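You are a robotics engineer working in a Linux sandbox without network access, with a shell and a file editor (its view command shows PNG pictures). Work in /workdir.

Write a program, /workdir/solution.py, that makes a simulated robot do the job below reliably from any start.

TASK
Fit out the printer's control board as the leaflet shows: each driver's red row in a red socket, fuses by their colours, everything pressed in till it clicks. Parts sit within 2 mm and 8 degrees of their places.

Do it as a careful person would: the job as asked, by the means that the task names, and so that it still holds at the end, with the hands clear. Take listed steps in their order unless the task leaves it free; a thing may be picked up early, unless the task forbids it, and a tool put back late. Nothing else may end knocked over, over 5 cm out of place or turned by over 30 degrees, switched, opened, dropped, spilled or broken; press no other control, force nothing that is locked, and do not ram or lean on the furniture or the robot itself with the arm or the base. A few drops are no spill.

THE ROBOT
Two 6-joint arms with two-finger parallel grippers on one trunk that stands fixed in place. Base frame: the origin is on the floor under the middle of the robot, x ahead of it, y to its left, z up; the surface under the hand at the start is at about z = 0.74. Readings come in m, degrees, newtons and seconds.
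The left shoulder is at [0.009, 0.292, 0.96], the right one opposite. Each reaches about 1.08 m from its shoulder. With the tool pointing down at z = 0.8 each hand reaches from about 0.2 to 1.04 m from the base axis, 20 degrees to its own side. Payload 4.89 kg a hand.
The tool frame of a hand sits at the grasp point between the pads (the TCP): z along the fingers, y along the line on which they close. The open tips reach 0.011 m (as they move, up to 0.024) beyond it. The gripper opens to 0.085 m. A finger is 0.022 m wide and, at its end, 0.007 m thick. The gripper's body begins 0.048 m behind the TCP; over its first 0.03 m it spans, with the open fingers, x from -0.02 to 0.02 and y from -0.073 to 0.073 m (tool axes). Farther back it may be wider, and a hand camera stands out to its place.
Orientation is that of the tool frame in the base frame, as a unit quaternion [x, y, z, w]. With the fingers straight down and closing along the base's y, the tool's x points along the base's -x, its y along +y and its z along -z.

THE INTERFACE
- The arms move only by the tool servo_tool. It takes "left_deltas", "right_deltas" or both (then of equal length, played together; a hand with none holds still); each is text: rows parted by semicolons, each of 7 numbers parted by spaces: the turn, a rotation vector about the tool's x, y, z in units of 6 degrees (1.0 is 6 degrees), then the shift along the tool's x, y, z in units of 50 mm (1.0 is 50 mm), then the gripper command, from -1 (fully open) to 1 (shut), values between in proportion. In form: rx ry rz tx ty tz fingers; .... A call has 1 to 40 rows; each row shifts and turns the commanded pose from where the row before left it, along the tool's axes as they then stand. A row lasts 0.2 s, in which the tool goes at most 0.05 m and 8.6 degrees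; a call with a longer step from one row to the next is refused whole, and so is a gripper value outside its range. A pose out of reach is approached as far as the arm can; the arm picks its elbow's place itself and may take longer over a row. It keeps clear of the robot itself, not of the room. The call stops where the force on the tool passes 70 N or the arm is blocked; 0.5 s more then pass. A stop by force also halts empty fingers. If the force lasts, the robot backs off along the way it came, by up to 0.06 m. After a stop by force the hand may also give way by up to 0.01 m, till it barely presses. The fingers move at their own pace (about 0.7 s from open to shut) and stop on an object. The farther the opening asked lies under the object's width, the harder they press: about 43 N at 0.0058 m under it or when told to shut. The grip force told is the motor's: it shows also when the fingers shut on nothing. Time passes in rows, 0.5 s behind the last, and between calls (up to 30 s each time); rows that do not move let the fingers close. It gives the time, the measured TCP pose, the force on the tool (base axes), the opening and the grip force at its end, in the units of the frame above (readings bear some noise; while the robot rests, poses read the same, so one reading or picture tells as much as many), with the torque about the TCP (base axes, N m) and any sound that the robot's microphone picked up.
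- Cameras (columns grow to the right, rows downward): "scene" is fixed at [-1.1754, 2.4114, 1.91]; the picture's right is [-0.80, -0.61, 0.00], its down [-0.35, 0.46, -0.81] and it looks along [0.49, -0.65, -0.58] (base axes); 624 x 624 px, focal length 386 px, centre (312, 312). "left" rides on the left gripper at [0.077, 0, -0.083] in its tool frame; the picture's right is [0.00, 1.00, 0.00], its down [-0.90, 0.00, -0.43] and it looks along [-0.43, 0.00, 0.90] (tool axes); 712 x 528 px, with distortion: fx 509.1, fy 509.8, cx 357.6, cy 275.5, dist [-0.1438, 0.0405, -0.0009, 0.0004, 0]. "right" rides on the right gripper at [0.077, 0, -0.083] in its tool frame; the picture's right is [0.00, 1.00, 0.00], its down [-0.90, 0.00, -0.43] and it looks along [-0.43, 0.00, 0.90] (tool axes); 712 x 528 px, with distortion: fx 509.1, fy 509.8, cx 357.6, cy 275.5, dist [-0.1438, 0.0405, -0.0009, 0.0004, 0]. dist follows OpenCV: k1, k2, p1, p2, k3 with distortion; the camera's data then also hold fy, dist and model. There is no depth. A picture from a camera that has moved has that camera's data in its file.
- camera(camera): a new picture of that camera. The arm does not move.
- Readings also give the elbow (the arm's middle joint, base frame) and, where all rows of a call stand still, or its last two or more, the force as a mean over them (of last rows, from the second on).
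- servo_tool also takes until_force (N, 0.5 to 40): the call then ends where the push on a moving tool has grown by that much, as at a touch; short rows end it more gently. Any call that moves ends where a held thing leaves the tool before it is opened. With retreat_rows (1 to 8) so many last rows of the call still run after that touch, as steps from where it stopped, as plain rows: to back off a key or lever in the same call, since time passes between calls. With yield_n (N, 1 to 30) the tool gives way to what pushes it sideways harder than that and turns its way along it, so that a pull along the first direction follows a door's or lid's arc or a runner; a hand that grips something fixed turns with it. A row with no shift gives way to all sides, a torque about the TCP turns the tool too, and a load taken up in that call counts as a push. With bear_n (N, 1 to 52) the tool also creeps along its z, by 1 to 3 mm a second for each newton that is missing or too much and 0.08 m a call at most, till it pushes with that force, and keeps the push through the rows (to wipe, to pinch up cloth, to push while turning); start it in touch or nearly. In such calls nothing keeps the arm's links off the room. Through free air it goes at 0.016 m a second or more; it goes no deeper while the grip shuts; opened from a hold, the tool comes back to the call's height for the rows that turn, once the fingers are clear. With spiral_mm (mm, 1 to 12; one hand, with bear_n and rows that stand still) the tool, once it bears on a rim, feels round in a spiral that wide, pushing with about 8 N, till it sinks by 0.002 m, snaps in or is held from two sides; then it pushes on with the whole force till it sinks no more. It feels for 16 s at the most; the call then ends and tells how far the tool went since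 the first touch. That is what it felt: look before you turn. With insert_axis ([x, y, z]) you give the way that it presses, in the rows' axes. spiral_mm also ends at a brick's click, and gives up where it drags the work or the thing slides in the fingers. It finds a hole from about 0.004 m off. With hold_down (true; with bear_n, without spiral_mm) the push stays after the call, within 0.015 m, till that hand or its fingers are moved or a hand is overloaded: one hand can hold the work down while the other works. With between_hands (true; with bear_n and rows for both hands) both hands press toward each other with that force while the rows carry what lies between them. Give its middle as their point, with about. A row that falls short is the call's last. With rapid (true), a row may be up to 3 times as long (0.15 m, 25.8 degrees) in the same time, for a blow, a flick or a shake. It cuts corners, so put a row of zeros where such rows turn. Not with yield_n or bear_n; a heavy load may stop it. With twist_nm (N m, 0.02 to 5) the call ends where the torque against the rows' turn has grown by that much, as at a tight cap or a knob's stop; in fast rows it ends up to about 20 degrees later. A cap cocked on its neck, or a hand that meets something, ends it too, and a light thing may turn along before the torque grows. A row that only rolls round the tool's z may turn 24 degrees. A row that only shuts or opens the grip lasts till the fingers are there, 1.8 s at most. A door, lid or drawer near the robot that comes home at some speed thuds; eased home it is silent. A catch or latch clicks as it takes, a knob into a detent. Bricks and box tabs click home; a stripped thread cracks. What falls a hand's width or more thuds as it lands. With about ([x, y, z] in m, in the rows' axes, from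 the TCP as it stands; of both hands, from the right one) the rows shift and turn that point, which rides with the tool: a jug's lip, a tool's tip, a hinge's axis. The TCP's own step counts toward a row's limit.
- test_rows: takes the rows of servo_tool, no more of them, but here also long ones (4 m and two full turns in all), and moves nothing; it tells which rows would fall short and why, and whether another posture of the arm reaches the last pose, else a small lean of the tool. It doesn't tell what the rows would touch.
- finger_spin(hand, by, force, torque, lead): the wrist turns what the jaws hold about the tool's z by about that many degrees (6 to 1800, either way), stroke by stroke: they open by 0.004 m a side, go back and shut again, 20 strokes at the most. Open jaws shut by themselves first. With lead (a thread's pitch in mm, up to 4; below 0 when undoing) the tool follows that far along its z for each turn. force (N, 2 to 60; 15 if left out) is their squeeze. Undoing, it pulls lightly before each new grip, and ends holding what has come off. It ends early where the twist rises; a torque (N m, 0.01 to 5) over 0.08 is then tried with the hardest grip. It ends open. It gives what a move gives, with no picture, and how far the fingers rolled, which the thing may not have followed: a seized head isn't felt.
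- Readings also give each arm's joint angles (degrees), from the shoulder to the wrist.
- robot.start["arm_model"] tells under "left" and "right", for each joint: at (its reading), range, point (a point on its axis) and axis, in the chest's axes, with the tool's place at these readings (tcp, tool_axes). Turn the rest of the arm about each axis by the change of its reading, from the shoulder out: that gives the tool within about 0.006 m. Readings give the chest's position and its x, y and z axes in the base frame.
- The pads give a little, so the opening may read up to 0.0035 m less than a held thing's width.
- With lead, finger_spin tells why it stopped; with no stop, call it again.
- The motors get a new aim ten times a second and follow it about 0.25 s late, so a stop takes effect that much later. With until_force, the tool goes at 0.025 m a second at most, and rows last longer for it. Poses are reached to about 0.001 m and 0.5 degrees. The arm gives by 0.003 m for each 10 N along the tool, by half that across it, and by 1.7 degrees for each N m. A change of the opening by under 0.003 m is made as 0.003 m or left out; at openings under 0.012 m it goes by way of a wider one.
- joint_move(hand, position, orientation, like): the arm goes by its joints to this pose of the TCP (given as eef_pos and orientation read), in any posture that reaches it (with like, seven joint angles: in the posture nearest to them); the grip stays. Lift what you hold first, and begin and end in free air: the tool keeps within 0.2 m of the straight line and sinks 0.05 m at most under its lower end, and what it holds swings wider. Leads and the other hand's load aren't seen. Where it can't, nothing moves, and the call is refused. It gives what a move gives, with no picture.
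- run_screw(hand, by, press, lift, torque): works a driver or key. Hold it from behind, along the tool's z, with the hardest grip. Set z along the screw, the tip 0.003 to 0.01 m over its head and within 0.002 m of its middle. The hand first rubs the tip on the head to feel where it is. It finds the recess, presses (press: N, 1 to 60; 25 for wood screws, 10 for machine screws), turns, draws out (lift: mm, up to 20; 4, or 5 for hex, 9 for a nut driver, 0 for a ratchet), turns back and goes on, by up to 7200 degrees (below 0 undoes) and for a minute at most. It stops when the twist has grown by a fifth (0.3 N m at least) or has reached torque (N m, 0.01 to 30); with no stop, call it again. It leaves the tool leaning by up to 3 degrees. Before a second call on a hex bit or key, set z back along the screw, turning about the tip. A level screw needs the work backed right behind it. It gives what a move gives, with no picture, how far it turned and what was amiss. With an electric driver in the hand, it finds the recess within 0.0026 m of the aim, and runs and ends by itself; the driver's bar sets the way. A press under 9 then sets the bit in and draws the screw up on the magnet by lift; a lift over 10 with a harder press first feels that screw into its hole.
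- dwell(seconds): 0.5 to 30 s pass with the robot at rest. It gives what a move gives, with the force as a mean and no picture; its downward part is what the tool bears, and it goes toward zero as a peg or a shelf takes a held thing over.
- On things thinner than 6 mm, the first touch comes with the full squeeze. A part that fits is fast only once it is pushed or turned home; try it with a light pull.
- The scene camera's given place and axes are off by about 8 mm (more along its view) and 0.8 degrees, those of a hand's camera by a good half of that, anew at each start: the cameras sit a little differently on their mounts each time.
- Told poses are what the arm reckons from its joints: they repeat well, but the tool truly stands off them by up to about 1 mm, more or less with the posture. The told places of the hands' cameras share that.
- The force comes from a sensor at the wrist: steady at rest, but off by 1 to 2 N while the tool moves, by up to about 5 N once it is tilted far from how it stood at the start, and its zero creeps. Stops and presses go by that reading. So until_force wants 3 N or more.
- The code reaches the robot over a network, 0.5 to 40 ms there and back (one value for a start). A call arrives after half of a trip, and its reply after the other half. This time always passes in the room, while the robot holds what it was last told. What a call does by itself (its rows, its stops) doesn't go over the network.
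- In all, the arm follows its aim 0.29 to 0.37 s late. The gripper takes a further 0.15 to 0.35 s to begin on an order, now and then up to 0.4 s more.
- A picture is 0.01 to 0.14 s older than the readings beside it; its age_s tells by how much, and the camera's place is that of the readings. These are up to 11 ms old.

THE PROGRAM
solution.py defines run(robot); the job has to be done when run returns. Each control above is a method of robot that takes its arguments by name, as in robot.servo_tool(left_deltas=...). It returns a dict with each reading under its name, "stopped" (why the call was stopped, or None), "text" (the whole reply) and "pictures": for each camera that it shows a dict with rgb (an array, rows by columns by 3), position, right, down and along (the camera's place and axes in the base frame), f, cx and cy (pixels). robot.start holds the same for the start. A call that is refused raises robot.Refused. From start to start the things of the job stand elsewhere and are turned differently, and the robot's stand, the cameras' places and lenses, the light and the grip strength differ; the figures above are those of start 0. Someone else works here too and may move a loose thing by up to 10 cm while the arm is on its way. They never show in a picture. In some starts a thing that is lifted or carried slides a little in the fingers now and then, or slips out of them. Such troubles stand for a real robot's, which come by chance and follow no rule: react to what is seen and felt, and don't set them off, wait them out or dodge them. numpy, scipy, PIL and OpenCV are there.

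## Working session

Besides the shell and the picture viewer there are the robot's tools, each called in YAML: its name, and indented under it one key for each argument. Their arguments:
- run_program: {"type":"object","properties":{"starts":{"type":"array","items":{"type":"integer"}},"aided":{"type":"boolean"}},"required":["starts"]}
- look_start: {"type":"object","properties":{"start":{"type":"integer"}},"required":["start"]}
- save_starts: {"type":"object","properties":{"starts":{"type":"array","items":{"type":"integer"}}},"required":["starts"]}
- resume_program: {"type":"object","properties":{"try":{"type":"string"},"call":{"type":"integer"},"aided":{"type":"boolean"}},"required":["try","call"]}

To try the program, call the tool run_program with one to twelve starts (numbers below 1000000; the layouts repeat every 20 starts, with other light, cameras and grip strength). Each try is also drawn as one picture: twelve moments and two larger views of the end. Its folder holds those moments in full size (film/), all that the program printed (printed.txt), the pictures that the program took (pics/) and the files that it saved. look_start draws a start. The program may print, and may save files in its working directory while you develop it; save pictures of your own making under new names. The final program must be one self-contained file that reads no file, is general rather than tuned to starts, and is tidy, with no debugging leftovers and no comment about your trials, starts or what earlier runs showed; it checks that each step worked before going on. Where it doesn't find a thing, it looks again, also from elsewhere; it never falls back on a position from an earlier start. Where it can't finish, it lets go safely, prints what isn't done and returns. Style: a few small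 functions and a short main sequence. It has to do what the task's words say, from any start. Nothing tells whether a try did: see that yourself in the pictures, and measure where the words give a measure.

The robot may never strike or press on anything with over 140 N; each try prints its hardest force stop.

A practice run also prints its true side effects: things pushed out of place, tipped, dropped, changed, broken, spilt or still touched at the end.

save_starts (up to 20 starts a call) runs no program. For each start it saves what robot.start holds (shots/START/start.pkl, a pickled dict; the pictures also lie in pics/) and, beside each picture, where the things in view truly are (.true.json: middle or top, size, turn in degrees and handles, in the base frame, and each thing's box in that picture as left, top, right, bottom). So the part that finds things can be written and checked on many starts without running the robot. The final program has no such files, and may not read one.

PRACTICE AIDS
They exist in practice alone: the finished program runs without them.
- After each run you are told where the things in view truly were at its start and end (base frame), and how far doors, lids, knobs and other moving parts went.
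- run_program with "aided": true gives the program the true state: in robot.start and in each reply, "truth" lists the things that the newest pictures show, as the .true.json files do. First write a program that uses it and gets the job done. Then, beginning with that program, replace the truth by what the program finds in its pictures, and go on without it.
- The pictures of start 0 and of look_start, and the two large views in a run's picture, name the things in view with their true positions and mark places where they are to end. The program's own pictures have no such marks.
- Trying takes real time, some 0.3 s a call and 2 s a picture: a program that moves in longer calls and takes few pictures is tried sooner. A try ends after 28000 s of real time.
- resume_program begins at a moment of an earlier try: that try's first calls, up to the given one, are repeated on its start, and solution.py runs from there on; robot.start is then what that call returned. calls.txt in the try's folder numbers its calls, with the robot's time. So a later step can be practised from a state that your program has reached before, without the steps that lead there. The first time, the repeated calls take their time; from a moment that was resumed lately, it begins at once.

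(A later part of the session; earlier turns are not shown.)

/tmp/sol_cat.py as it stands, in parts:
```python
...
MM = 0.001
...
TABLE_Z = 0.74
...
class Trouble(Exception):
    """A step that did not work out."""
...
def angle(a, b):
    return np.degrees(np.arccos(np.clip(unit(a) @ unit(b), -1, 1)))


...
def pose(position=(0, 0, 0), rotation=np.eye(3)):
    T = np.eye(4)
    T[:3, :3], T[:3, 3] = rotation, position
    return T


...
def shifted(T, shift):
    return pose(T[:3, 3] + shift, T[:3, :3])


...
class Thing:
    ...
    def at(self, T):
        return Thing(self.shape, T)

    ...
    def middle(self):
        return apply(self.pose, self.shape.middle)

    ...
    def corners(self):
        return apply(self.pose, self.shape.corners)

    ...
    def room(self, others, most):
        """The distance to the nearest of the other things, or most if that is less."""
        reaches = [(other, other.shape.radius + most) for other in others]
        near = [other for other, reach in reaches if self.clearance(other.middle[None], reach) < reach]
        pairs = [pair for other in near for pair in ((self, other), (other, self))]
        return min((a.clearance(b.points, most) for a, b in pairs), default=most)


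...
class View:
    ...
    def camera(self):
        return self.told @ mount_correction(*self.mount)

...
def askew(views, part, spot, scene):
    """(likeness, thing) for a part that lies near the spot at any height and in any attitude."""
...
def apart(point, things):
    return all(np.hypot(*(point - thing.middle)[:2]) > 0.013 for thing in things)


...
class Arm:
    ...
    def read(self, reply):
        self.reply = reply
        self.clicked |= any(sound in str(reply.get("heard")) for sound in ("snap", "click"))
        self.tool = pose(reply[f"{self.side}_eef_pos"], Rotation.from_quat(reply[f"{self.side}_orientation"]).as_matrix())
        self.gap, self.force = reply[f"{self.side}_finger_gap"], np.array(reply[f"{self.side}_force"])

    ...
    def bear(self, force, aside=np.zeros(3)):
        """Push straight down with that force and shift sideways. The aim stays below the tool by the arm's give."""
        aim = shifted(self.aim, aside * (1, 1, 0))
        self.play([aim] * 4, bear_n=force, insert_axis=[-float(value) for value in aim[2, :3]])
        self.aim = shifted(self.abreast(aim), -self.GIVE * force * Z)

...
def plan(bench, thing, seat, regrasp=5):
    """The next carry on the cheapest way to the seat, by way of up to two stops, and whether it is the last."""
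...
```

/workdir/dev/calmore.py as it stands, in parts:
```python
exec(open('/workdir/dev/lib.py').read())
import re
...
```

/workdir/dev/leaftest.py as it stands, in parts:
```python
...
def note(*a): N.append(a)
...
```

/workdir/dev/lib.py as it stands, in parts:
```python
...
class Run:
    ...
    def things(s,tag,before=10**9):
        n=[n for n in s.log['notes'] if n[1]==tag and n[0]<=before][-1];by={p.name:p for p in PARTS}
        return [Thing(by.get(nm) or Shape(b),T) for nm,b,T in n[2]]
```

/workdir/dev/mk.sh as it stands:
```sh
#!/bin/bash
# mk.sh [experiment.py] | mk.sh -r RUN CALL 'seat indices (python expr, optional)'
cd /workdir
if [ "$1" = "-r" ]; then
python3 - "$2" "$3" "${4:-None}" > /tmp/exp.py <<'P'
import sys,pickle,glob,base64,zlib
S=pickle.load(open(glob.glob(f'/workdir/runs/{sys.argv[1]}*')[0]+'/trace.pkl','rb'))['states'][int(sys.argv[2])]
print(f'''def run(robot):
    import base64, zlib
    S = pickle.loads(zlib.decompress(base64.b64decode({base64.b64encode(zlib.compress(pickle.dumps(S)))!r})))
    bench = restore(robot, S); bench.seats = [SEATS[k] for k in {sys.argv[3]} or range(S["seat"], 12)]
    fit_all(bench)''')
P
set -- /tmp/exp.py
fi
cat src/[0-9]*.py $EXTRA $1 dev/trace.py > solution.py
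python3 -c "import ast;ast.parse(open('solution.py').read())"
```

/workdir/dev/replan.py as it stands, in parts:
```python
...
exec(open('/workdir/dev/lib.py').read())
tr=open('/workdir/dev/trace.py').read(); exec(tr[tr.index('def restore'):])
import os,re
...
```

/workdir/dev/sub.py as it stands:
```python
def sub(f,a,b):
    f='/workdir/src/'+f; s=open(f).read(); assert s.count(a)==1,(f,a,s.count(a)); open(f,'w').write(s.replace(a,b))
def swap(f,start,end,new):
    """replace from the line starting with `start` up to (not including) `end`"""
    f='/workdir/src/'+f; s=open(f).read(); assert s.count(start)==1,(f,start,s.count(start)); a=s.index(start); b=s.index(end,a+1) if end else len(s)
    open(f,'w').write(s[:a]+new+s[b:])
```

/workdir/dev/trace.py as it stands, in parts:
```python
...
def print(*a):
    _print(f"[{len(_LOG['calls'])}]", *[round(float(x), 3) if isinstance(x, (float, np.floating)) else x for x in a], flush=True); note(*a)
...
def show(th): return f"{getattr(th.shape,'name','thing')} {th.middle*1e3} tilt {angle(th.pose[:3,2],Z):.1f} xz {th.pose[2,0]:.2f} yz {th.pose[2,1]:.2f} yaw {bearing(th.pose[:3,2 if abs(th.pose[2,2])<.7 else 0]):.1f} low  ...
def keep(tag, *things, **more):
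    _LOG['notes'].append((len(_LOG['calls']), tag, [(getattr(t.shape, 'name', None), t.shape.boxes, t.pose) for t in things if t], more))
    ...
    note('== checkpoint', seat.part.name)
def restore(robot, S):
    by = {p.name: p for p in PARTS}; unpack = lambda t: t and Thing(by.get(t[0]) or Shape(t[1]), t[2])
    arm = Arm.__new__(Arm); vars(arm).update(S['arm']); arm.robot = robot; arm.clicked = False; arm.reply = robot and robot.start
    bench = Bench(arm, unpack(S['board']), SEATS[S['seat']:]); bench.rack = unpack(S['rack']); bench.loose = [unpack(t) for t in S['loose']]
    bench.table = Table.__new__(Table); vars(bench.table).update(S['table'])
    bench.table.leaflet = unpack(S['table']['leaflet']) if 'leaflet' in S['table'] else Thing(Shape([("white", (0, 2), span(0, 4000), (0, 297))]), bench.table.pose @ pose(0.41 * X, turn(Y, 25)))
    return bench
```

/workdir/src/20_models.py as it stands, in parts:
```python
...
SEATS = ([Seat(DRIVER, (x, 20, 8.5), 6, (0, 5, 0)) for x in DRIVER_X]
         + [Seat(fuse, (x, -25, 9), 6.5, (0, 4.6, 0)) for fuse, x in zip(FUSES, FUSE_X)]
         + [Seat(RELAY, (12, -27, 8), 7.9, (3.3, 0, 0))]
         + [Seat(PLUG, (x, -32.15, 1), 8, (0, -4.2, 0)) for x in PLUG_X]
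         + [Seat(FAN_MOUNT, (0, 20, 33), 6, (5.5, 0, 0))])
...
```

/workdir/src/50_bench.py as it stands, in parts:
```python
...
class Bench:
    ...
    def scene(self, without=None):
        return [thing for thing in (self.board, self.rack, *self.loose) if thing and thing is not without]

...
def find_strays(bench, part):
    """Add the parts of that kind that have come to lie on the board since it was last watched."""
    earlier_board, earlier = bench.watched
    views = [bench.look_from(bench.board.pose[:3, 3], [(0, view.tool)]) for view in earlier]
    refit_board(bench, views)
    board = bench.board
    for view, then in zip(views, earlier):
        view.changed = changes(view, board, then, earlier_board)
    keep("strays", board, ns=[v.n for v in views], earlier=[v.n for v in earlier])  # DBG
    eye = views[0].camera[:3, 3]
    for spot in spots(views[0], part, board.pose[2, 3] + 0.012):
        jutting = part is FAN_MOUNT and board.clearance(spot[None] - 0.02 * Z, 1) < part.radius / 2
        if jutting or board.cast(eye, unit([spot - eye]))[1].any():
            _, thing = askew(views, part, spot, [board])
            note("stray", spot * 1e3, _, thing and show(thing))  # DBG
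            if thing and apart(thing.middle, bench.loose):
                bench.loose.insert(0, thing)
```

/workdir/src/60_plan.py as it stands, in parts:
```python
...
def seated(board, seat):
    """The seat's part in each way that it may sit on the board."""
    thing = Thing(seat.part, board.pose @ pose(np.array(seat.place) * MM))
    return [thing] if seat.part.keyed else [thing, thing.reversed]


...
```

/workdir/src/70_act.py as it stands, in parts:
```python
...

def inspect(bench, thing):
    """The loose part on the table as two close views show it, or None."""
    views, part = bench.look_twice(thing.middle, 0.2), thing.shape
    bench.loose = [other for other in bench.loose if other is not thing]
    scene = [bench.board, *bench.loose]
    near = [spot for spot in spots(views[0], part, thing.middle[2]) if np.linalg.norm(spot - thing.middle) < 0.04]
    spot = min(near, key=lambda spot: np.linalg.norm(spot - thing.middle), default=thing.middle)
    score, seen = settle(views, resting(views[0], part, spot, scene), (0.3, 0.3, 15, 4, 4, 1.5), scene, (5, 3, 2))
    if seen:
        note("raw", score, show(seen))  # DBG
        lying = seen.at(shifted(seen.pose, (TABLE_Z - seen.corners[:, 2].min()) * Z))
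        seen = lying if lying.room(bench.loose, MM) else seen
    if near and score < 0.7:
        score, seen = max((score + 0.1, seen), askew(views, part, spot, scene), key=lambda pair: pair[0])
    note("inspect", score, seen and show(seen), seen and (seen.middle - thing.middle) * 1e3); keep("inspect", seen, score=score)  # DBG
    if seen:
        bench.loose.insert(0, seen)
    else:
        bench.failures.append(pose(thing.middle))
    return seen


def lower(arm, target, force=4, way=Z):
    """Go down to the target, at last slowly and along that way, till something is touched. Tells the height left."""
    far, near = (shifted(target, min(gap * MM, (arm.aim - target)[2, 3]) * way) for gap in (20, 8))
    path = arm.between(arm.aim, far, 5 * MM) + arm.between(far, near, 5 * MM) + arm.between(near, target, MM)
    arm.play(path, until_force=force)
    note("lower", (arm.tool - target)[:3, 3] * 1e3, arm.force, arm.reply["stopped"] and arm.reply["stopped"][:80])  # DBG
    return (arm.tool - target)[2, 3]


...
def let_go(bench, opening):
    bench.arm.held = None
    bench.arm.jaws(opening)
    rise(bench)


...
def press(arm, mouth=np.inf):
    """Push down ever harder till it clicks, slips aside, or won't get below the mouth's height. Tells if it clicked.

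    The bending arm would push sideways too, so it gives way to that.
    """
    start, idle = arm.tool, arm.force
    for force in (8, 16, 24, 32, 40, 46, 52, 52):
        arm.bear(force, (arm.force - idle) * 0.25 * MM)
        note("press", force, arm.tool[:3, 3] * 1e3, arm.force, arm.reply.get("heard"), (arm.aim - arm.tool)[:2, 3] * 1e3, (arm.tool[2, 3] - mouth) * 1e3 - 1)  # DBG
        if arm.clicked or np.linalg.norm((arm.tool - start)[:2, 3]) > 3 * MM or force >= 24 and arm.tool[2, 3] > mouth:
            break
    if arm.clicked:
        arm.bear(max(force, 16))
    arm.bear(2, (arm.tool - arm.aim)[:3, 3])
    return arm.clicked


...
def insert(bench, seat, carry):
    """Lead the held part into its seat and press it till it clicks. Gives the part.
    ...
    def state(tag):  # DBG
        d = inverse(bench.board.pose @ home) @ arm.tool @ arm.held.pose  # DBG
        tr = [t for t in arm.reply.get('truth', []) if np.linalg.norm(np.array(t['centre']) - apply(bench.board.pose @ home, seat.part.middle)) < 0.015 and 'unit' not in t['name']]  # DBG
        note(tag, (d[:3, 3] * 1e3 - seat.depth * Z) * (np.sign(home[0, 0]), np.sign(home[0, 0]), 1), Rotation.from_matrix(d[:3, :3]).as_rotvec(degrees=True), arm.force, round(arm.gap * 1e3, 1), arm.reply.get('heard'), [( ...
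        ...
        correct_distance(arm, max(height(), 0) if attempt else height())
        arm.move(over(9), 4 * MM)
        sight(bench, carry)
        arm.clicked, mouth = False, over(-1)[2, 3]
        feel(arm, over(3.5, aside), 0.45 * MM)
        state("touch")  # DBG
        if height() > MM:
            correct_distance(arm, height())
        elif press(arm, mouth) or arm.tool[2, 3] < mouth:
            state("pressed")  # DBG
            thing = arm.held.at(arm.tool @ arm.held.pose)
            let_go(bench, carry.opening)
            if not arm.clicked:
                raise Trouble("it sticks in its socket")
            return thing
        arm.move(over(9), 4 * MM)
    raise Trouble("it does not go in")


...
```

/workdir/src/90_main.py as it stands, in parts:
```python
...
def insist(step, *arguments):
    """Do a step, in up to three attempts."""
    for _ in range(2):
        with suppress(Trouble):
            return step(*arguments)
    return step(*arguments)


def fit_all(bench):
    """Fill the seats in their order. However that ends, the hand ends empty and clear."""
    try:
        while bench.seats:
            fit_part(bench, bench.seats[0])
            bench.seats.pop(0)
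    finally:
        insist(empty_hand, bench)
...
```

```bash
cd /workdir && cat > /tmp/e.py <<'E'
exec(open('/workdir/dev/sub.py').read())
sub('70_act.py','''    if seen:
        note("raw", score, show(seen))  # DBG
        lying = seen.at(shifted(seen.pose, (TABLE_Z - seen.corners[:, 2].min()) * Z))
        seen = lying if lying.room(bench.loose, MM) else seen
    if near and score < 0.7:
        score, seen = max((score + 0.1, seen), askew(views, part, spot, scene), key=lambda pair: pair[0])
    note("inspect", score, seen and show(seen), seen and (seen.middle - thing.middle) * 1e3); keep("inspect", seen, score=score)  # DBG
    if seen:
        bench.loose.insert(0, seen)
    else:
        bench.failures.append(pose(thing.middle))
    return seen
''','''    if seen: note("raw", score, show(seen))  # DBG
    if near and score < 0.7:
        score, seen = max((score + 0.2, seen), askew(views, part, spot, scene), key=lambda pair: pair[0])
    if seen:
        seen = grounded(seen, bench.scene()[1:])
        bench.loose.insert(0, seen)
    else:
        bench.failures.append(pose(thing.middle))
    note("inspect", score, seen and show(seen), seen and (seen.middle - thing.middle) * 1e3); keep("inspect", seen, score=score)  # DBG
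    return seen
''')
sub('70_act.py','''def inspect(bench, thing):''','''def grounded(thing, others):
    """The thing at the table's height, unless it is seen well above that or another thing holds it up."""
    height = thing.corners[:, 2].min() - TABLE_Z
    lying = thing.at(shifted(thing.pose, -height * Z))
    return lying if height < 0 or height < 0.011 and lying.room(others, MM) else thing


def inspect(bench, thing):''')
sub('70_act.py','''    for force in (8, 16, 24, 32, 40, 46, 52, 52):
        arm.bear(force, (arm.force - idle) * 0.25 * MM)
        note("press", force, arm.tool[:3, 3] * 1e3, arm.force, arm.reply.get("heard"), (arm.aim - arm.tool)[:2, 3] * 1e3, (arm.tool[2, 3] - mouth) * 1e3 - 1)  # DBG
        if arm.clicked or np.linalg.norm((arm.tool - start)[:2, 3]) > 3 * MM or force >= 24 and arm.tool[2, 3] > mouth:
            break
    if arm.clicked:
        arm.bear(max(force, 16))
    arm.bear(2, (arm.tool - arm.aim)[:3, 3])
    return arm.clicked
''','''    with suppress(Trouble):
        for force in (8, 16, 24, 32, 40, 46, 52, 52):
            arm.bear(force, (arm.force - idle) * 0.25 * MM)
            note("press", force, arm.tool[:3, 3] * 1e3, arm.force, arm.reply.get("heard"), (arm.aim - arm.tool)[:2, 3] * 1e3, (arm.tool[2, 3] - mouth) * 1e3 - 1)  # DBG
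            aside = np.linalg.norm((arm.tool - start)[:2, 3])
            if arm.clicked or aside > 3 * MM or force >= 24 and arm.tool[2, 3] > mouth:
                break
        if arm.clicked:
            arm.bear(max(force, 16))
        arm.bear(2, (arm.tool - arm.aim)[:3, 3])
    return arm.clicked
''')
sub('70_act.py','''        elif press(arm, mouth) or arm.tool[2, 3] < mouth:
            state("pressed")  # DBG
            thing = arm.held.at(arm.tool @ arm.held.pose)
            let_go(bench, carry.opening)
            if not arm.clicked:
                raise Trouble("it sticks in its socket")
            return thing
''','''        elif press(arm, mouth) or arm.tool[2, 3] < mouth or not arm.held:
            arm.held and state("pressed")  # DBG
            let_go(bench, carry.opening)
            if not arm.clicked:
                raise Trouble("it has not clicked")
            return carry.goal
''')
sub('50_bench.py','''    eye = views[0].camera[:3, 3]
''','''    eye = views[0].camera[:3, 3]
    fitted = np.reshape([seated(board, seat)[0].middle for seat in SEATS if seat not in bench.seats], (-1, 3))
''')
sub('50_bench.py','''            if thing and apart(thing.middle, bench.loose):''','''            if thing and apart(thing.middle, bench.loose) and (cdist(fitted, [thing.middle]) > 8 * MM).all():''')
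E
python3 /tmp/e.py; grep -n "def seated" -B2 -A6 src/60_plan.py | head -12; grep -n "class Part" -A22 src/20_models.py
```

```text
128-
129-
130:def seated(board, seat):
131-    """The seat's part in each way that it may sit on the board."""
132-    thing = Thing(seat.part, board.pose @ pose(np.array(seat.place) * MM))
133-    return [thing] if seat.part.keyed else [thing, thing.reversed]
134-
135-
136-def plan(bench, thing, seat, regrasp=5):
24:class Part(Shape):
25-    """A part, upright as it sits on the board.
26-
27-    It is first spotted as a patch of its colour. A keyed part fits only one way round. rests are the
28-    turns (axis, degrees) in which it can lie. handles are the ways to hold it: the axis along which the
29-    jaws close, the height and the width there, and how low the fingertips may go if it is to be put in
30-    that way, all in mm.
31-    """
32-
33-    def __init__(self, name, colour, keyed, boxes, rests, handles):
34-        super().__init__(boxes)
35-        self.name, self.keyed, self.handles = name, keyed, handles
36-        self.tint = next(iter(MATERIALS[colour][1]))
37-        self.patch = max(np.sort(np.ptp(box[1:], axis=1))[1:].prod() for box in boxes if box[0] == colour)
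38-        turns = [turn(*rest) for rest in rests]
39-        self.rests = [pose([*-(R @ self.middle)[:2], -(self.corners @ R[2]).min()], R) for R in turns]
40-
41-
42-DRIVER = Part(
43-    "driver", "blue", True,
44-    [("white", span(0, 15.2), span(0, 20.3), (2.45, 4.05)), ("blue", span(0, 10), span(0, 14), (4.05, 17))]
45-    + [box for colour, x in (("red", -6.35), ("black", 6.35))
46-       for box in ((colour, span(x, 2.5), span(0, 20.3), (0, 2.45)), (colour, span(x, 2.5), span(0, 20.3), (4.05, 5)),
```

```bash
cd /workdir && cat > /tmp/e.py <<'E'
exec(open('/workdir/dev/sub.py').read())
swap('70_act.py','def grounded(','def inspect(','''def grounded(thing):
    return thing.at(shifted(thing.pose, (TABLE_Z - thing.corners[:, 2].min()) * Z))


''')
swap('70_act.py','    if seen: note("raw"','def lower(','''    if seen: note("raw", score, show(seen))  # DBG
    if seen and grounded(seen).room(bench.loose, MM):
        seen = grounded(seen)
    if near and score < 0.7:
        score, seen = max((score + 0.2, seen), askew(views, part, spot, scene), key=lambda pair: pair[0])
    if seen:
        seen = max(seen, grounded(seen), key=lambda thing: thing.middle[2])
        bench.loose.insert(0, seen)
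    else:
        bench.failures.append(pose(thing.middle))
    note("inspect", score, seen and show(seen), seen and (seen.middle - thing.middle) * 1e3); keep("inspect", seen, score=score)  # DBG
    return seen


''')
E
python3 /tmp/e.py; cat > /tmp/t.py <<'E'
exec(open('/workdir/dev/lib.py').read())
tr=open('/workdir/dev/trace.py').read(); exec(tr[tr.index('def restore'):])
R=Run('043_start74')
for st,n in ((312,318),(435,441)):
    b=restore(None,R.log['states'][st]); b.loose.pop(0); th=R.things('inspect',n)[0]
    for dz in (None,0,-0.3,-0.6,0.5):
        t=th if dz is None else th.at(shifted(grounded(th).pose,dz*MM*Z))
        b.loose.insert(0,t); t0=time.time()
        try: c,last=plan(b,t,b.seats[0]); print(n,dz,'ok',round(c.cost,1),round(angle((t.pose@c.grip)[:3,2],-Z)),show(c.goal),round(time.time()-t0))
        except Trouble as e: print(n,dz,e,round(time.time()-t0))
        b.loose.pop(0)
E
python3 /tmp/t.py
```

```text
318 None there is no way to take hold of it 3
318 0 ok 11.1 78 driver [685.12 317.48 751.5 ] tilt 0.0 xz 0.00 yz 0.00 yaw 25.2 low 0.0 2
318 -0.3 ok 11.1 78 driver [685.12 317.48 751.5 ] tilt 0.0 xz 0.00 yz 0.00 yaw 25.2 low 0.0 2
318 -0.6 ok 11.2 24 driver [685.12 317.48 751.5 ] tilt 0.0 xz 0.00 yz 0.00 yaw -154.8 low 0.0 2
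318 0.5 ok 11.1 78 driver [685.12 317.48 751.5 ] tilt 0.0 xz 0.00 yz 0.00 yaw 25.2 low 0.0 2
441 None there is no way to take hold of it 3
441 0 ok 11.3 25 driver [688.27 316.32 751.5 ] tilt 0.0 xz 0.00 yz 0.00 yaw -154.4 low 0.0 2
441 -0.3 ok 11.3 25 driver [688.27 316.32 751.5 ] tilt 0.0 xz 0.00 yz 0.00 yaw -154.4 low 0.0 2
441 -0.6 ok 11.3 25 driver [688.27 316.32 751.5 ] tilt 0.0 xz 0.00 yz 0.00 yaw -154.4 low 0.0 2
441 0.5 ok 11.3 25 driver [688.27 316.32 751.5 ] tilt 0.0 xz 0.00 yz 0.00 yaw -154.4 low 0.0 2
```

```bash
cd /workdir && cp -r src bak/src_044 && dev/mk.sh
```

```text
(no output)
```

run_program:
  starts: [74,55,36,94,85,70,71,72]
  aided: true

```text
start 74: the program ran to its end; ended at 1790 s after 843 calls; force stops 0; side effects: none; picture: runs/044_start74/film.png
truly, at the start (base frame, m): control unit middle [0.717, 0.554, 0.786], turned -42.0 degrees; stepper driver middle [0.544, 0.59, 0.747], turned 27.0 degrees; stepper driver middle [0.488, 0.564, 0.747], turned -114.0 degrees; stepper driver middle [0.522, 0.637, 0.751], turned -71.0 degrees; stepper driver middle [0.6, 0.707, 0.747], turned -23.0 degrees; stepper driver middle [0.733, 0.68, 0.747], turned 49.0 degrees; red fuse middle [0.865, 0.407, 0.742], turned 80.0 degrees; blue fuse middle [0.846, 0.277, 0.742], turned -61.0 degrees; yellow fuse middle [0.753, 0.313, 0.742], turned 123.0 degrees; relay middle [0.542, 0.396, 0.748], turned 158.0 degrees; terminal plug middle [0.91, 0.352, 0.746], turned -129.0 degrees; terminal plug middle [0.927, 0.306, 0.746], turned 1.0 degrees; fan mount middle [0.638, 0.445, 0.747], turned -62.0 degrees; red tape gun middle [0.429, 0.795, 0.769], turned 55.0 degrees
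truly, at the end (base frame, m): control unit middle [0.717, 0.554, 0.786], turned -42.0 degrees; red fuse middle [0.645, 0.585, 0.805], turned 138.0 degrees; blue fuse middle [0.665, 0.568, 0.805], turned -42.0 degrees; yellow fuse middle [0.684, 0.551, 0.805], turned -42.0 degrees; relay middle [0.708, 0.527, 0.81], turned 138.0 degrees; terminal plug middle [0.75, 0.482, 0.805], turned -42.0 degrees; terminal plug middle [0.727, 0.502, 0.805], turned -41.0 degrees; fan mount middle [0.73, 0.569, 0.833], turned -42.0 degrees; fuse rack middle [0.793, 0.411, 0.745], turned -45.0 degrees; control board leaflet middle [0.97, 0.667, 0.873], turned -39.0 degrees; motor shaft middle [0.467, -0.77, 0.809], turned to -0.0 degrees (shut 0.0, open 360.0); double gear middle [0.537, -0.679, 0.751], turned -135.0 degrees; gearbox frame middle [0.428, -0.81, 0.8], turned -135.0 degrees; double gear middle [0.601, -0.615, 0.751], turned -135.0 degrees; output gear middle [0.601, -0.743, 0.76], turned -135.0 degrees
truly, parts that move: motor shaft turns from 0 (shut) to 360 (open) degrees: -0 at the start, -0 to -0 on the way, -0 at the end; shipping carton right bottom flap turns from 90 (shut) to 0 (open) degrees: -0 at the start, -0 to -0 on the way, -0 at the end; shipping carton back bottom flap turns from 90 (shut) to 0 (open) degrees: 0 at the start, 0 to 0 on the way, 0 at the end; shipping carton right wall turns from 90 (shut) to 0 (open) degrees: 2 at the start, 2 to 2 on the way, 2 at the end; shipping carton back top flap turns from 90 (shut) to 0 (open) degrees: 0 at the start, 0 to 0 on the way, 0 at the end; shipping carton back wall turns from 90 (shut) to 0 (open) degrees: 178 at the start, 178 to 178 on the way, 178 at the end; shipping carton right top flap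 turns from 90 (shut) to 0 (open) degrees: -0 at the start, -0 to -0 on the way, -0 at the end
[68] driver: it is not in the fingers
[843] All parts have clicked into their seats.
[843] cpu 216.639

start 55: the program ran to its end; ended at 2315 s after 992 calls; force stops 0; side effects: none; picture: runs/044_start55/film.png
truly, at the start (base frame, m): control unit middle [0.833, -0.243, 0.786], turned -111.0 degrees; stepper driver middle [0.637, -0.165, 0.747], turned -45.0 degrees; stepper driver middle [0.72, -0.051, 0.747], turned -138.0 degrees; stepper driver middle [0.69, -0.132, 0.747], turned -45.0 degrees; stepper driver middle [0.81, -0.101, 0.747], turned -116.0 degrees; stepper driver middle [0.963, -0.055, 0.747], turned 164.0 degrees; red fuse middle [0.904, -0.447, 0.742], turned 83.0 degrees; blue fuse middle [0.797, -0.401, 0.745], turned 23.0 degrees; yellow fuse middle [0.767, -0.468, 0.742], turned -113.0 degrees; relay middle [0.643, -0.486, 0.748], turned 151.0 degrees; terminal plug middle [0.952, -0.383, 0.746], turned 138.0 degrees; fan mount middle [0.696, -0.3, 0.747], turned -93.0 degrees; red tape gun middle [0.816, 0.109, 0.769], turned 10.0 degrees; shipping carton right bottom flap middle [0.7, 0.315, 0.744], turned to -0.0 degrees (shut 90.0, open 0.0); shipping carton back bottom flap middle [0.696, 0.345, 0.751], turned to 0.0 degrees (shut 90.0, open 0.0)
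truly, at the end (base frame, m): control unit middle [0.833, -0.243, 0.786], turned -111.0 degrees; stepper driver middle [0.872, -0.198, 0.807], turned -111.0 degrees; stepper driver middle [0.852, -0.251, 0.807], turned -111.0 degrees; stepper driver middle [0.862, -0.225, 0.807], turned -111.0 degrees; stepper driver middle [0.842, -0.277, 0.807], turned -111.0 degrees; stepper driver middle [0.832, -0.303, 0.807], turned -111.0 degrees; red fuse middle [0.837, -0.165, 0.805], turned -111.0 degrees; blue fuse middle [0.828, -0.19, 0.805], turned -111.0 degrees; yellow fuse middle [0.818, -0.214, 0.805], turned -111.0 degrees; relay middle [0.804, -0.245, 0.81], turned 69.0 degrees; terminal plug middle [0.777, -0.299, 0.805], turned -111.0 degrees; terminal plug middle [0.788, -0.271, 0.805], turned -111.0 degrees; fan mount middle [0.852, -0.251, 0.833], turned -111.0 degrees; fuse rack middle [0.825, -0.397, 0.745], turned -90.0 degrees; control board leaflet middle [1.12, -0.319, 0.873], turned -96.0 degrees; shipping carton left bottom flap middle [0.7, 0.525, 0.748], turned to 0.0 degrees (shut 90.0, open 0.0)
truly, parts that move: shipping carton right bottom flap turns from 90 (shut) to 0 (open) degrees: -0 at the start, -0 to -0 on the way, -0 at the end; shipping carton back bottom flap turns from 90 (shut) to 0 (open) degrees: 0 at the start, 0 to 0 on the way, 0 at the end; shipping carton left bottom flap turns from 90 (shut) to 0 (open) degrees: 0 at the start, 0 to 0 on the way, 0 at the end; shipping carton back wall turns from 90 (shut) to 0 (open) degrees: 178 at the start, 178 to 178 on the way, 178 at the end; shipping carton right wall turns from 90 (shut) to 0 (open) degrees: 2 at the start, 2 to 2 on the way, 2 at the end; shipping carton back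 top flap turns from 90 (shut) to 0 (open) degrees: 0 at the start, 0 to 0 on the way, 0 at the end; shipping carton right top flap turns from 90 (shut) to 0 (open) degrees: -0 at the start, -0 to -0 on the way, -0 at the end
[768] plug: it is not in the fingers
[810] plug: it is not in the fingers
[992] All parts have clicked into their seats.
[992] cpu 391.516

start 36: the program ran to its end; ended at 1936 s after 860 calls; force stops 0; side effects: none; picture: runs/044_start36/film.png
truly, at the start (base frame, m): control unit middle [0.829, -0.26, 0.786], turned -167.0 degrees; stepper driver middle [0.687, -0.096, 0.747], turned -36.0 degrees; stepper driver middle [0.823, -0.047, 0.747], turned 62.0 degrees; stepper driver middle [0.855, -0.103, 0.747], turned 9.0 degrees; stepper driver middle [0.758, -0.024, 0.747], turned -49.0 degrees; stepper driver middle [0.911, -0.153, 0.747], turned 28.0 degrees; red fuse middle [0.979, -0.516, 0.742], turned -29.0 degrees; blue fuse middle [0.769, -0.357, 0.742], turned 60.0 degrees; yellow fuse middle [0.81, -0.492, 0.742], turned 53.0 degrees; relay middle [0.93, -0.411, 0.748], turned 170.0 degrees; terminal plug middle [0.646, -0.482, 0.746], turned -68.0 degrees; terminal plug middle [0.856, -0.5, 0.746], turned -122.0 degrees; fan mount middle [0.646, -0.256, 0.747], turned 110.0 degrees; fuse rack middle [0.802, -0.42, 0.745], turned -90.0 degrees; red tape gun middle [0.816, 0.109, 0.769], turned 10.0 degrees; shipping carton right bottom flap middle [0.7, 0.315, 0.744], turned to -0.0 degrees (shut 90.0, open 0.0)
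truly, at the end (base frame, m): control unit middle [0.829, -0.26, 0.786], turned -167.0 degrees; stepper driver middle [0.889, -0.267, 0.807], turned -167.0 degrees; stepper driver middle [0.834, -0.279, 0.807], turned -167.0 degrees; stepper driver middle [0.807, -0.286, 0.807], turned -167.0 degrees; stepper driver middle [0.861, -0.273, 0.807], turned -167.0 degrees; stepper driver middle [0.779, -0.292, 0.807], turned -167.0 degrees; red fuse middle [0.896, -0.219, 0.805], turned -167.0 degrees; blue fuse middle [0.871, -0.224, 0.805], turned -167.0 degrees; yellow fuse middle [0.845, -0.231, 0.805], turned -167.0 degrees; relay middle [0.812, -0.236, 0.81], turned -167.0 degrees; terminal plug middle [0.781, -0.238, 0.805], turned -167.0 degrees; terminal plug middle [0.752, -0.244, 0.805], turned -167.0 degrees; fan mount middle [0.834, -0.279, 0.833], turned 13.0 degrees; fuse rack middle [0.802, -0.42, 0.745], turned -90.0 degrees; control board leaflet middle [1.106, -0.283, 0.873], turned -90.0 degrees; shipping carton left bottom flap middle [0.7, 0.525, 0.748], turned to 0.0 degrees (shut 90.0, open 0.0)
truly, parts that move: shipping carton right bottom flap turns from 90 (shut) to 0 (open) degrees: -0 at the start, -0 to -0 on the way, -0 at the end; shipping carton left bottom flap turns from 90 (shut) to 0 (open) degrees: 0 at the start, 0 to 0 on the way, 0 at the end; shipping carton back bottom flap turns from 90 (shut) to 0 (open) degrees: 0 at the start, 0 to 0 on the way, 0 at the end; shipping carton back wall turns from 90 (shut) to 0 (open) degrees: 178 at the start, 178 to 178 on the way, 178 at the end; shipping carton right wall turns from 90 (shut) to 0 (open) degrees: 2 at the start, 2 to 2 on the way, 2 at the end; shipping carton back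 top flap turns from 90 (shut) to 0 (open) degrees: 0 at the start, 0 to 0 on the way, 0 at the end; shipping carton right top flap turns from 90 (shut) to 0 (open) degrees: -0 at the start, -0 to -0 on the way, -0 at the end
[860] All parts have clicked into their seats.
[860] cpu 197.555

start 94: the program ran to its end; ended at 2618 s after 1198 calls; force stops 0; side effects: none; picture: runs/044_start94/film.png
truly, at the start (base frame, m): control unit middle [0.717, 0.554, 0.786], turned -42.0 degrees; stepper driver middle [0.544, 0.59, 0.747], turned 27.0 degrees; stepper driver middle [0.488, 0.564, 0.747], turned -114.0 degrees; stepper driver middle [0.522, 0.637, 0.751], turned -71.0 degrees; stepper driver middle [0.6, 0.707, 0.747], turned -23.0 degrees; stepper driver middle [0.733, 0.68, 0.747], turned 49.0 degrees; red fuse middle [0.865, 0.407, 0.742], turned 80.0 degrees; yellow fuse middle [0.753, 0.313, 0.742], turned 123.0 degrees; relay middle [0.542, 0.396, 0.748], turned 158.0 degrees; terminal plug middle [0.91, 0.352, 0.746], turned -129.0 degrees; terminal plug middle [0.927, 0.306, 0.746], turned 1.0 degrees; fan mount middle [0.638, 0.445, 0.747], turned -62.0 degrees; red tape gun middle [0.429, 0.795, 0.769], turned 55.0 degrees
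truly, at the end (base frame, m): control unit middle [0.717, 0.554, 0.786], turned -41.0 degrees; red fuse middle [0.645, 0.585, 0.805], turned -41.0 degrees; blue fuse middle [0.665, 0.567, 0.805], turned -41.0 degrees; yellow fuse middle [0.684, 0.55, 0.805], turned -41.0 degrees; relay middle [0.709, 0.526, 0.81], turned 139.0 degrees; terminal plug middle [0.75, 0.482, 0.805], turned -41.0 degrees; terminal plug middle [0.728, 0.502, 0.805], turned -41.0 degrees; fan mount middle [0.731, 0.569, 0.833], turned -41.0 degrees; fuse rack middle [0.793, 0.411, 0.745], turned -45.0 degrees; motor shaft middle [0.467, -0.77, 0.809], turned to -0.0 degrees (shut 0.0, open 360.0); red tape gun middle [0.429, 0.795, 0.769], turned 55.0 degrees; control board leaflet middle [0.97, 0.667, 0.873], turned -39.0 degrees; double gear middle [0.537, -0.679, 0.751], turned -135.0 degrees; gearbox frame middle [0.428, -0.81, 0.8], turned -135.0 degrees; double gear middle [0.601, -0.615, 0.751], turned -135.0 degrees; output gear middle [0.601, -0.743, 0.76], turned -135.0 degrees
truly, parts that move: motor shaft turns from 0 (shut) to 360 (open) degrees: -0 at the start, -0 to -0 on the way, -0 at the end; shipping carton right bottom flap turns from 90 (shut) to 0 (open) degrees: -0 at the start, -0 to -0 on the way, -0 at the end; shipping carton back bottom flap turns from 90 (shut) to 0 (open) degrees: 0 at the start, 0 to 0 on the way, 0 at the end; shipping carton right wall turns from 90 (shut) to 0 (open) degrees: 2 at the start, 2 to 2 on the way, 2 at the end; shipping carton back wall turns from 90 (shut) to 0 (open) degrees: 178 at the start, 178 to 178 on the way, 178 at the end; shipping carton back top flap turns from 90 (shut) to 0 (open) degrees: 0 at the start,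 0 to 0 on the way, 0 at the end; shipping carton right top flap turns from 90 (shut) to 0 (open) degrees: -0 at the start, -0 to -0 on the way, -0 at the end
[148] driver: it is not in the fingers
[202] driver: it is not to be seen
[288] driver: it is not to be seen
[340] driver: something is in the way on the table
[717] yellow fuse: it is not to be seen
[855] relay: it is not in the fingers
[971] plug: it is not in the fingers
[1198] All parts have clicked into their seats.
[1198] cpu 445.897

start 85: the program ran to its end; ended at 1858 s after 852 calls; force stops 0; side effects: none; picture: runs/044_start85/film.png
truly, at the start (base frame, m): control unit middle [0.684, 0.521, 0.786], turned 96.0 degrees; stepper driver middle [0.558, 0.428, 0.747], turned -113.0 degrees; stepper driver middle [0.42, 0.495, 0.747], turned 52.0 degrees; stepper driver middle [0.523, 0.598, 0.747], turned 34.0 degrees; stepper driver middle [0.457, 0.642, 0.747], turned -99.0 degrees; stepper driver middle [0.596, 0.67, 0.747], turned 88.0 degrees; red fuse middle [0.863, 0.464, 0.742], turned -43.0 degrees; blue fuse middle [0.74, 0.36, 0.745], turned -131.0 degrees; yellow fuse middle [0.842, 0.345, 0.742], turned -135.0 degrees; relay middle [0.924, 0.295, 0.748], turned -88.0 degrees; terminal plug middle [0.631, 0.363, 0.746], turned 172.0 degrees; terminal plug middle [0.817, 0.278, 0.746], turned -116.0 degrees; fan mount middle [0.528, 0.363, 0.747], turned 145.0 degrees; red tape gun middle [0.394, 0.76, 0.769], turned 55.0 degrees
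truly, at the end (base frame, m): control unit middle [0.684, 0.521, 0.786], turned 96.0 degrees; red fuse middle [0.717, 0.45, 0.805], turned -84.0 degrees; blue fuse middle [0.714, 0.476, 0.805], turned 96.0 degrees; yellow fuse middle [0.711, 0.502, 0.805], turned 96.0 degrees; relay middle [0.71, 0.536, 0.81], turned -84.0 degrees; terminal plug middle [0.712, 0.566, 0.805], turned 96.0 degrees; terminal plug middle [0.709, 0.596, 0.805], turned 96.0 degrees; fan mount middle [0.664, 0.519, 0.833], turned -84.0 degrees; fuse rack middle [0.758, 0.376, 0.745], turned -45.0 degrees; control board leaflet middle [0.775, 0.789, 0.873], turned -45.0 degrees; motor shaft middle [0.432, -0.805, 0.809], turned to -0.0 degrees (shut 0.0, open 360.0); double gear middle [0.566, -0.651, 0.751], turned -135.0 degrees; double gear middle [0.502, -0.714, 0.751], turned -135.0 degrees; gearbox frame middle [0.392, -0.845, 0.8], turned -135.0 degrees; output gear middle [0.566, -0.778, 0.76], turned -135.0 degrees
truly, parts that move: shipping carton right bottom flap turns from 90 (shut) to 0 (open) degrees: -0 at the start, -0 to -0 on the way, -0 at the end; shipping carton right wall turns from 90 (shut) to 0 (open) degrees: 2 at the start, 2 to 2 on the way, 2 at the end; shipping carton back bottom flap turns from 90 (shut) to 0 (open) degrees: 0 at the start, 0 to 0 on the way, 0 at the end; shipping carton back wall turns from 90 (shut) to 0 (open) degrees: 178 at the start, 178 to 178 on the way, 178 at the end; shipping carton right top flap turns from 90 (shut) to 0 (open) degrees: -0 at the start, -0 to -0 on the way, -0 at the end; shipping carton back top flap turns from 90 (shut) to 0 (open) degrees: 0 at the start, 0 to 0 on the way, 0 at the end; motor shaft turns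 from 0 (shut) to 360 (open) degrees: -0 at the start, -0 to -0 on the way, -0 at the end
[331] driver: it is not in the fingers
[852] All parts have clicked into their seats.
[852] cpu 184.883

start 70: the program ran to its end; ended at 1776 s after 833 calls; force stops 0; side effects: none; picture: runs/044_start70/film.png
truly, at the start (base frame, m): control unit middle [0.835, -0.24, 0.786], turned 7.0 degrees; stepper driver middle [0.895, -0.045, 0.747], turned 56.0 degrees; stepper driver middle [0.804, 0.014, 0.747], turned -89.0 degrees; stepper driver middle [0.747, -0.064, 0.747], turned 31.0 degrees; stepper driver middle [0.887, -0.002, 0.747], turned 87.0 degrees; stepper driver middle [0.824, -0.034, 0.747], turned 31.0 degrees; red fuse middle [0.938, -0.371, 0.742], turned 154.0 degrees; blue fuse middle [0.678, -0.451, 0.742], turned 127.0 degrees; yellow fuse middle [0.934, -0.438, 0.742], turned -94.0 degrees; relay middle [0.688, -0.3, 0.748], turned 123.0 degrees; terminal plug middle [0.636, -0.291, 0.746], turned -178.0 degrees; terminal plug middle [0.644, -0.236, 0.746], turned 68.0 degrees; fan mount middle [0.665, -0.052, 0.747], turned -76.0 degrees; fuse rack middle [0.802, -0.37, 0.745], turned -90.0 degrees; red tape gun middle [0.816, 0.159, 0.769], turned 10.0 degrees; shipping carton right bottom flap middle [0.7, 0.365, 0.744], turned to -0.0 degrees (shut 90.0, open 0.0)
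truly, at the end (base frame, m): control unit middle [0.835, -0.24, 0.786], turned 7.0 degrees; stepper driver middle [0.888, -0.213, 0.807], turned 7.0 degrees; stepper driver middle [0.805, -0.223, 0.807], turned 7.0 degrees; stepper driver middle [0.777, -0.227, 0.807], turned 6.0 degrees; stepper driver middle [0.86, -0.217, 0.807], turned 7.0 degrees; stepper driver middle [0.833, -0.22, 0.807], turned 7.0 degrees; red fuse middle [0.764, -0.274, 0.805], turned 7.0 degrees; blue fuse middle [0.79, -0.271, 0.805], turned 7.0 degrees; yellow fuse middle [0.816, -0.267, 0.805], turned 7.0 degrees; relay middle [0.85, -0.265, 0.81], turned 7.0 degrees; terminal plug middle [0.911, -0.264, 0.805], turned 7.0 degrees; terminal plug middle [0.881, -0.267, 0.805], turned 7.0 degrees; fan mount middle [0.833, -0.22, 0.833], turned 7.0 degrees; fuse rack middle [0.802, -0.37, 0.745], turned -90.0 degrees; control board leaflet middle [1.12, -0.178, 0.873], turned -93.0 degrees; shipping carton left bottom flap middle [0.7, 0.575, 0.748], turned to 0.0 degrees (shut 90.0, open 0.0)
truly, parts that move: shipping carton right bottom flap turns from 90 (shut) to 0 (open) degrees: -0 at the start, -0 to -0 on the way, -0 at the end; shipping carton back bottom flap turns from 90 (shut) to 0 (open) degrees: 0 at the start, 0 to 0 on the way, 0 at the end; shipping carton left bottom flap turns from 90 (shut) to 0 (open) degrees: 0 at the start, 0 to 0 on the way, 0 at the end; shipping carton back wall turns from 90 (shut) to 0 (open) degrees: 178 at the start, 178 to 178 on the way, 178 at the end; shipping carton right wall turns from 90 (shut) to 0 (open) degrees: 2 at the start, 2 to 2 on the way, 2 at the end; shipping carton back top flap turns from 90 (shut) to 0 (open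) degrees: 0 at the start, 0 to 0 on the way, 0 at the end; shipping carton right top flap turns from 90 (shut) to 0 (open) degrees: -0 at the start, -0 to -0 on the way, -0 at the end
[833] All parts have clicked into their seats.
[833] cpu 218.946

start 71: the program ran to its end; ended at 1981 s after 886 calls; force stops 0; side effects: none; picture: runs/044_start71/film.png
truly, at the start (base frame, m): control unit middle [0.844, -0.185, 0.786], turned -94.0 degrees; stepper driver middle [0.709, -0.046, 0.747], turned 56.0 degrees; stepper driver middle [0.773, 0.019, 0.747], turned -88.0 degrees; stepper driver middle [0.661, -0.1, 0.747], turned -170.0 degrees; stepper driver middle [0.878, 0.041, 0.747], turned -80.0 degrees; stepper driver middle [0.869, -0.021, 0.747], turned 105.0 degrees; red fuse middle [0.882, -0.4, 0.742], turned 121.0 degrees; blue fuse middle [0.7, -0.184, 0.742], turned -101.0 degrees; yellow fuse middle [0.877, -0.337, 0.743], turned 83.0 degrees; terminal plug middle [0.728, -0.457, 0.746], turned -76.0 degrees; terminal plug middle [0.677, -0.224, 0.746], turned 131.0 degrees; fan mount middle [0.91, -0.482, 0.747], turned -18.0 degrees; fuse rack middle [0.855, -0.366, 0.745], turned -91.0 degrees
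truly, at the end (base frame, m): control unit middle [0.844, -0.185, 0.786], turned -94.0 degrees; stepper driver middle [0.866, -0.159, 0.807], turned -94.0 degrees; stepper driver middle [0.864, -0.187, 0.807], turned -94.0 degrees; stepper driver middle [0.868, -0.131, 0.807], turned -94.0 degrees; stepper driver middle [0.86, -0.243, 0.807], turned -94.0 degrees; stepper driver middle [0.862, -0.215, 0.807], turned -94.0 degrees; red fuse middle [0.824, -0.11, 0.805], turned -94.0 degrees; blue fuse middle [0.823, -0.136, 0.805], turned -94.0 degrees; yellow fuse middle [0.821, -0.162, 0.805], turned -94.0 degrees; relay middle [0.816, -0.195, 0.81], turned -94.0 degrees; terminal plug middle [0.807, -0.255, 0.805], turned -95.0 degrees; terminal plug middle [0.809, -0.225, 0.805], turned -94.0 degrees; fan mount middle [0.864, -0.187, 0.833], turned -94.0 degrees; fuse rack middle [0.855, -0.366, 0.745], turned -91.0 degrees; red tape gun middle [0.816, 0.159, 0.769], turned 10.0 degrees; control board leaflet middle [1.119, -0.244, 0.873], turned -89.0 degrees
truly, parts that move: shipping carton left bottom flap turns from 90 (shut) to 0 (open) degrees: 0 at the start, 0 to 0 on the way, 0 at the end; shipping carton front bottom flap turns from 90 (shut) to 0 (open) degrees: 0 at the start, 0 to 0 on the way, 0 at the end; shipping carton back bottom flap turns from 90 (shut) to 0 (open) degrees: 0 at the start, 0 to 0 on the way, 0 at the end; shipping carton back wall turns from 90 (shut) to 0 (open) degrees: 178 at the start, 178 to 178 on the way, 178 at the end; shipping carton right bottom flap turns from 90 (shut) to 0 (open) degrees: -0 at the start, -0 to -0 on the way, -0 at the end; shipping carton right wall turns from 90 (shut) to 0 (open) degrees: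 2 at the start, 2 to 2 on the way, 2 at the end; shipping carton back top flap turns from 90 (shut) to 0 (open) degrees: 0 at the start, 0 to 0 on the way, 0 at the end; shipping carton right top flap turns from 90 (shut) to 0 (open) degrees: -0 at the start, -0 to -0 on the way, -0 at the end
[141] driver: it is not in the fingers
[886] All parts have clicked into their seats.
[886] cpu 207.122

start 72: the program ran to its end; ended at 2321 s after 992 calls; force stops 0; side effects: none; picture: runs/044_start72/film.png
truly, at the start (base frame, m): control unit middle [0.867, -0.185, 0.786], turned 175.0 degrees; stepper driver middle [0.67, 0.022, 0.747], turned 38.0 degrees; stepper driver middle [0.708, -0.062, 0.747], turned -107.0 degrees; stepper driver middle [0.758, -0.028, 0.747], turned -119.0 degrees; stepper driver middle [0.97, 0.046, 0.747], turned 86.0 degrees; stepper driver middle [0.8, 0.06, 0.747], turned 50.0 degrees; red fuse middle [0.943, -0.292, 0.742], turned 12.0 degrees; blue fuse middle [0.745, -0.41, 0.742], turned 76.0 degrees; yellow fuse middle [0.812, -0.382, 0.742], turned -87.0 degrees; relay middle [0.701, -0.473, 0.748], turned -87.0 degrees; terminal plug middle [0.734, -0.378, 0.746], turned 84.0 degrees; terminal plug middle [0.797, -0.442, 0.746], turned 127.0 degrees; fan mount middle [0.682, -0.193, 0.747], turned 120.0 degrees; fuse rack middle [0.802, -0.32, 0.745], turned -90.0 degrees; red tape gun middle [0.816, 0.209, 0.769], turned 10.0 degrees
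truly, at the end (base frame, m): control unit middle [0.867, -0.185, 0.786], turned 175.0 degrees; stepper driver middle [0.893, -0.207, 0.807], turned 175.0 degrees; stepper driver middle [0.921, -0.21, 0.807], turned 174.0 degrees; stepper driver middle [0.865, -0.205, 0.807], turned 175.0 degrees; stepper driver middle [0.809, -0.2, 0.807], turned 175.0 degrees; stepper driver middle [0.837, -0.202, 0.807], turned 175.0 degrees; red fuse middle [0.943, -0.167, 0.805], turned 175.0 degrees; blue fuse middle [0.917, -0.164, 0.805], turned 175.0 degrees; yellow fuse middle [0.891, -0.162, 0.805], turned 175.0 degrees; relay middle [0.857, -0.157, 0.81], turned 175.0 degrees; terminal plug middle [0.828, -0.149, 0.805], turned 175.0 degrees; terminal plug middle [0.798, -0.146, 0.805], turned 175.0 degrees; fan mount middle [0.865, -0.205, 0.833], turned -5.0 degrees; fuse rack middle [0.802, -0.32, 0.745], turned -90.0 degrees; control board leaflet middle [1.115, -0.219, 0.873], turned -91.0 degrees; shipping carton left bottom flap middle [0.7, 0.625, 0.748], turned to 0.0 degrees (shut 90.0, open 0.0)
truly, parts that move: shipping carton left bottom flap turns from 90 (shut) to 0 (open) degrees: 0 at the start, 0 to 0 on the way, 0 at the end; shipping carton back bottom flap turns from 90 (shut) to 0 (open) degrees: 0 at the start, 0 to 0 on the way, 0 at the end; shipping carton back wall turns from 90 (shut) to 0 (open) degrees: 178 at the start, 178 to 178 on the way, 178 at the end; shipping carton back top flap turns from 90 (shut) to 0 (open) degrees: 0 at the start, 0 to 0 on the way, 0 at the end; shipping carton right bottom flap turns from 90 (shut) to 0 (open) degrees: -0 at the start, -0 to -0 on the way, -0 at the end; shipping carton right wall turns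 from 90 (shut) to 0 (open) degrees: 2 at the start, 2 to 2 on the way, 2 at the end; shipping carton right top flap turns from 90 (shut) to 0 (open) degrees: -0 at the start, -0 to -0 on the way, -0 at the end
[83] driver: it is not in the fingers
[143] driver: it is not in the fingers
[803] plug: it is not in the fingers
[992] All parts have clicked into their seats.
[992] cpu 348.916
```

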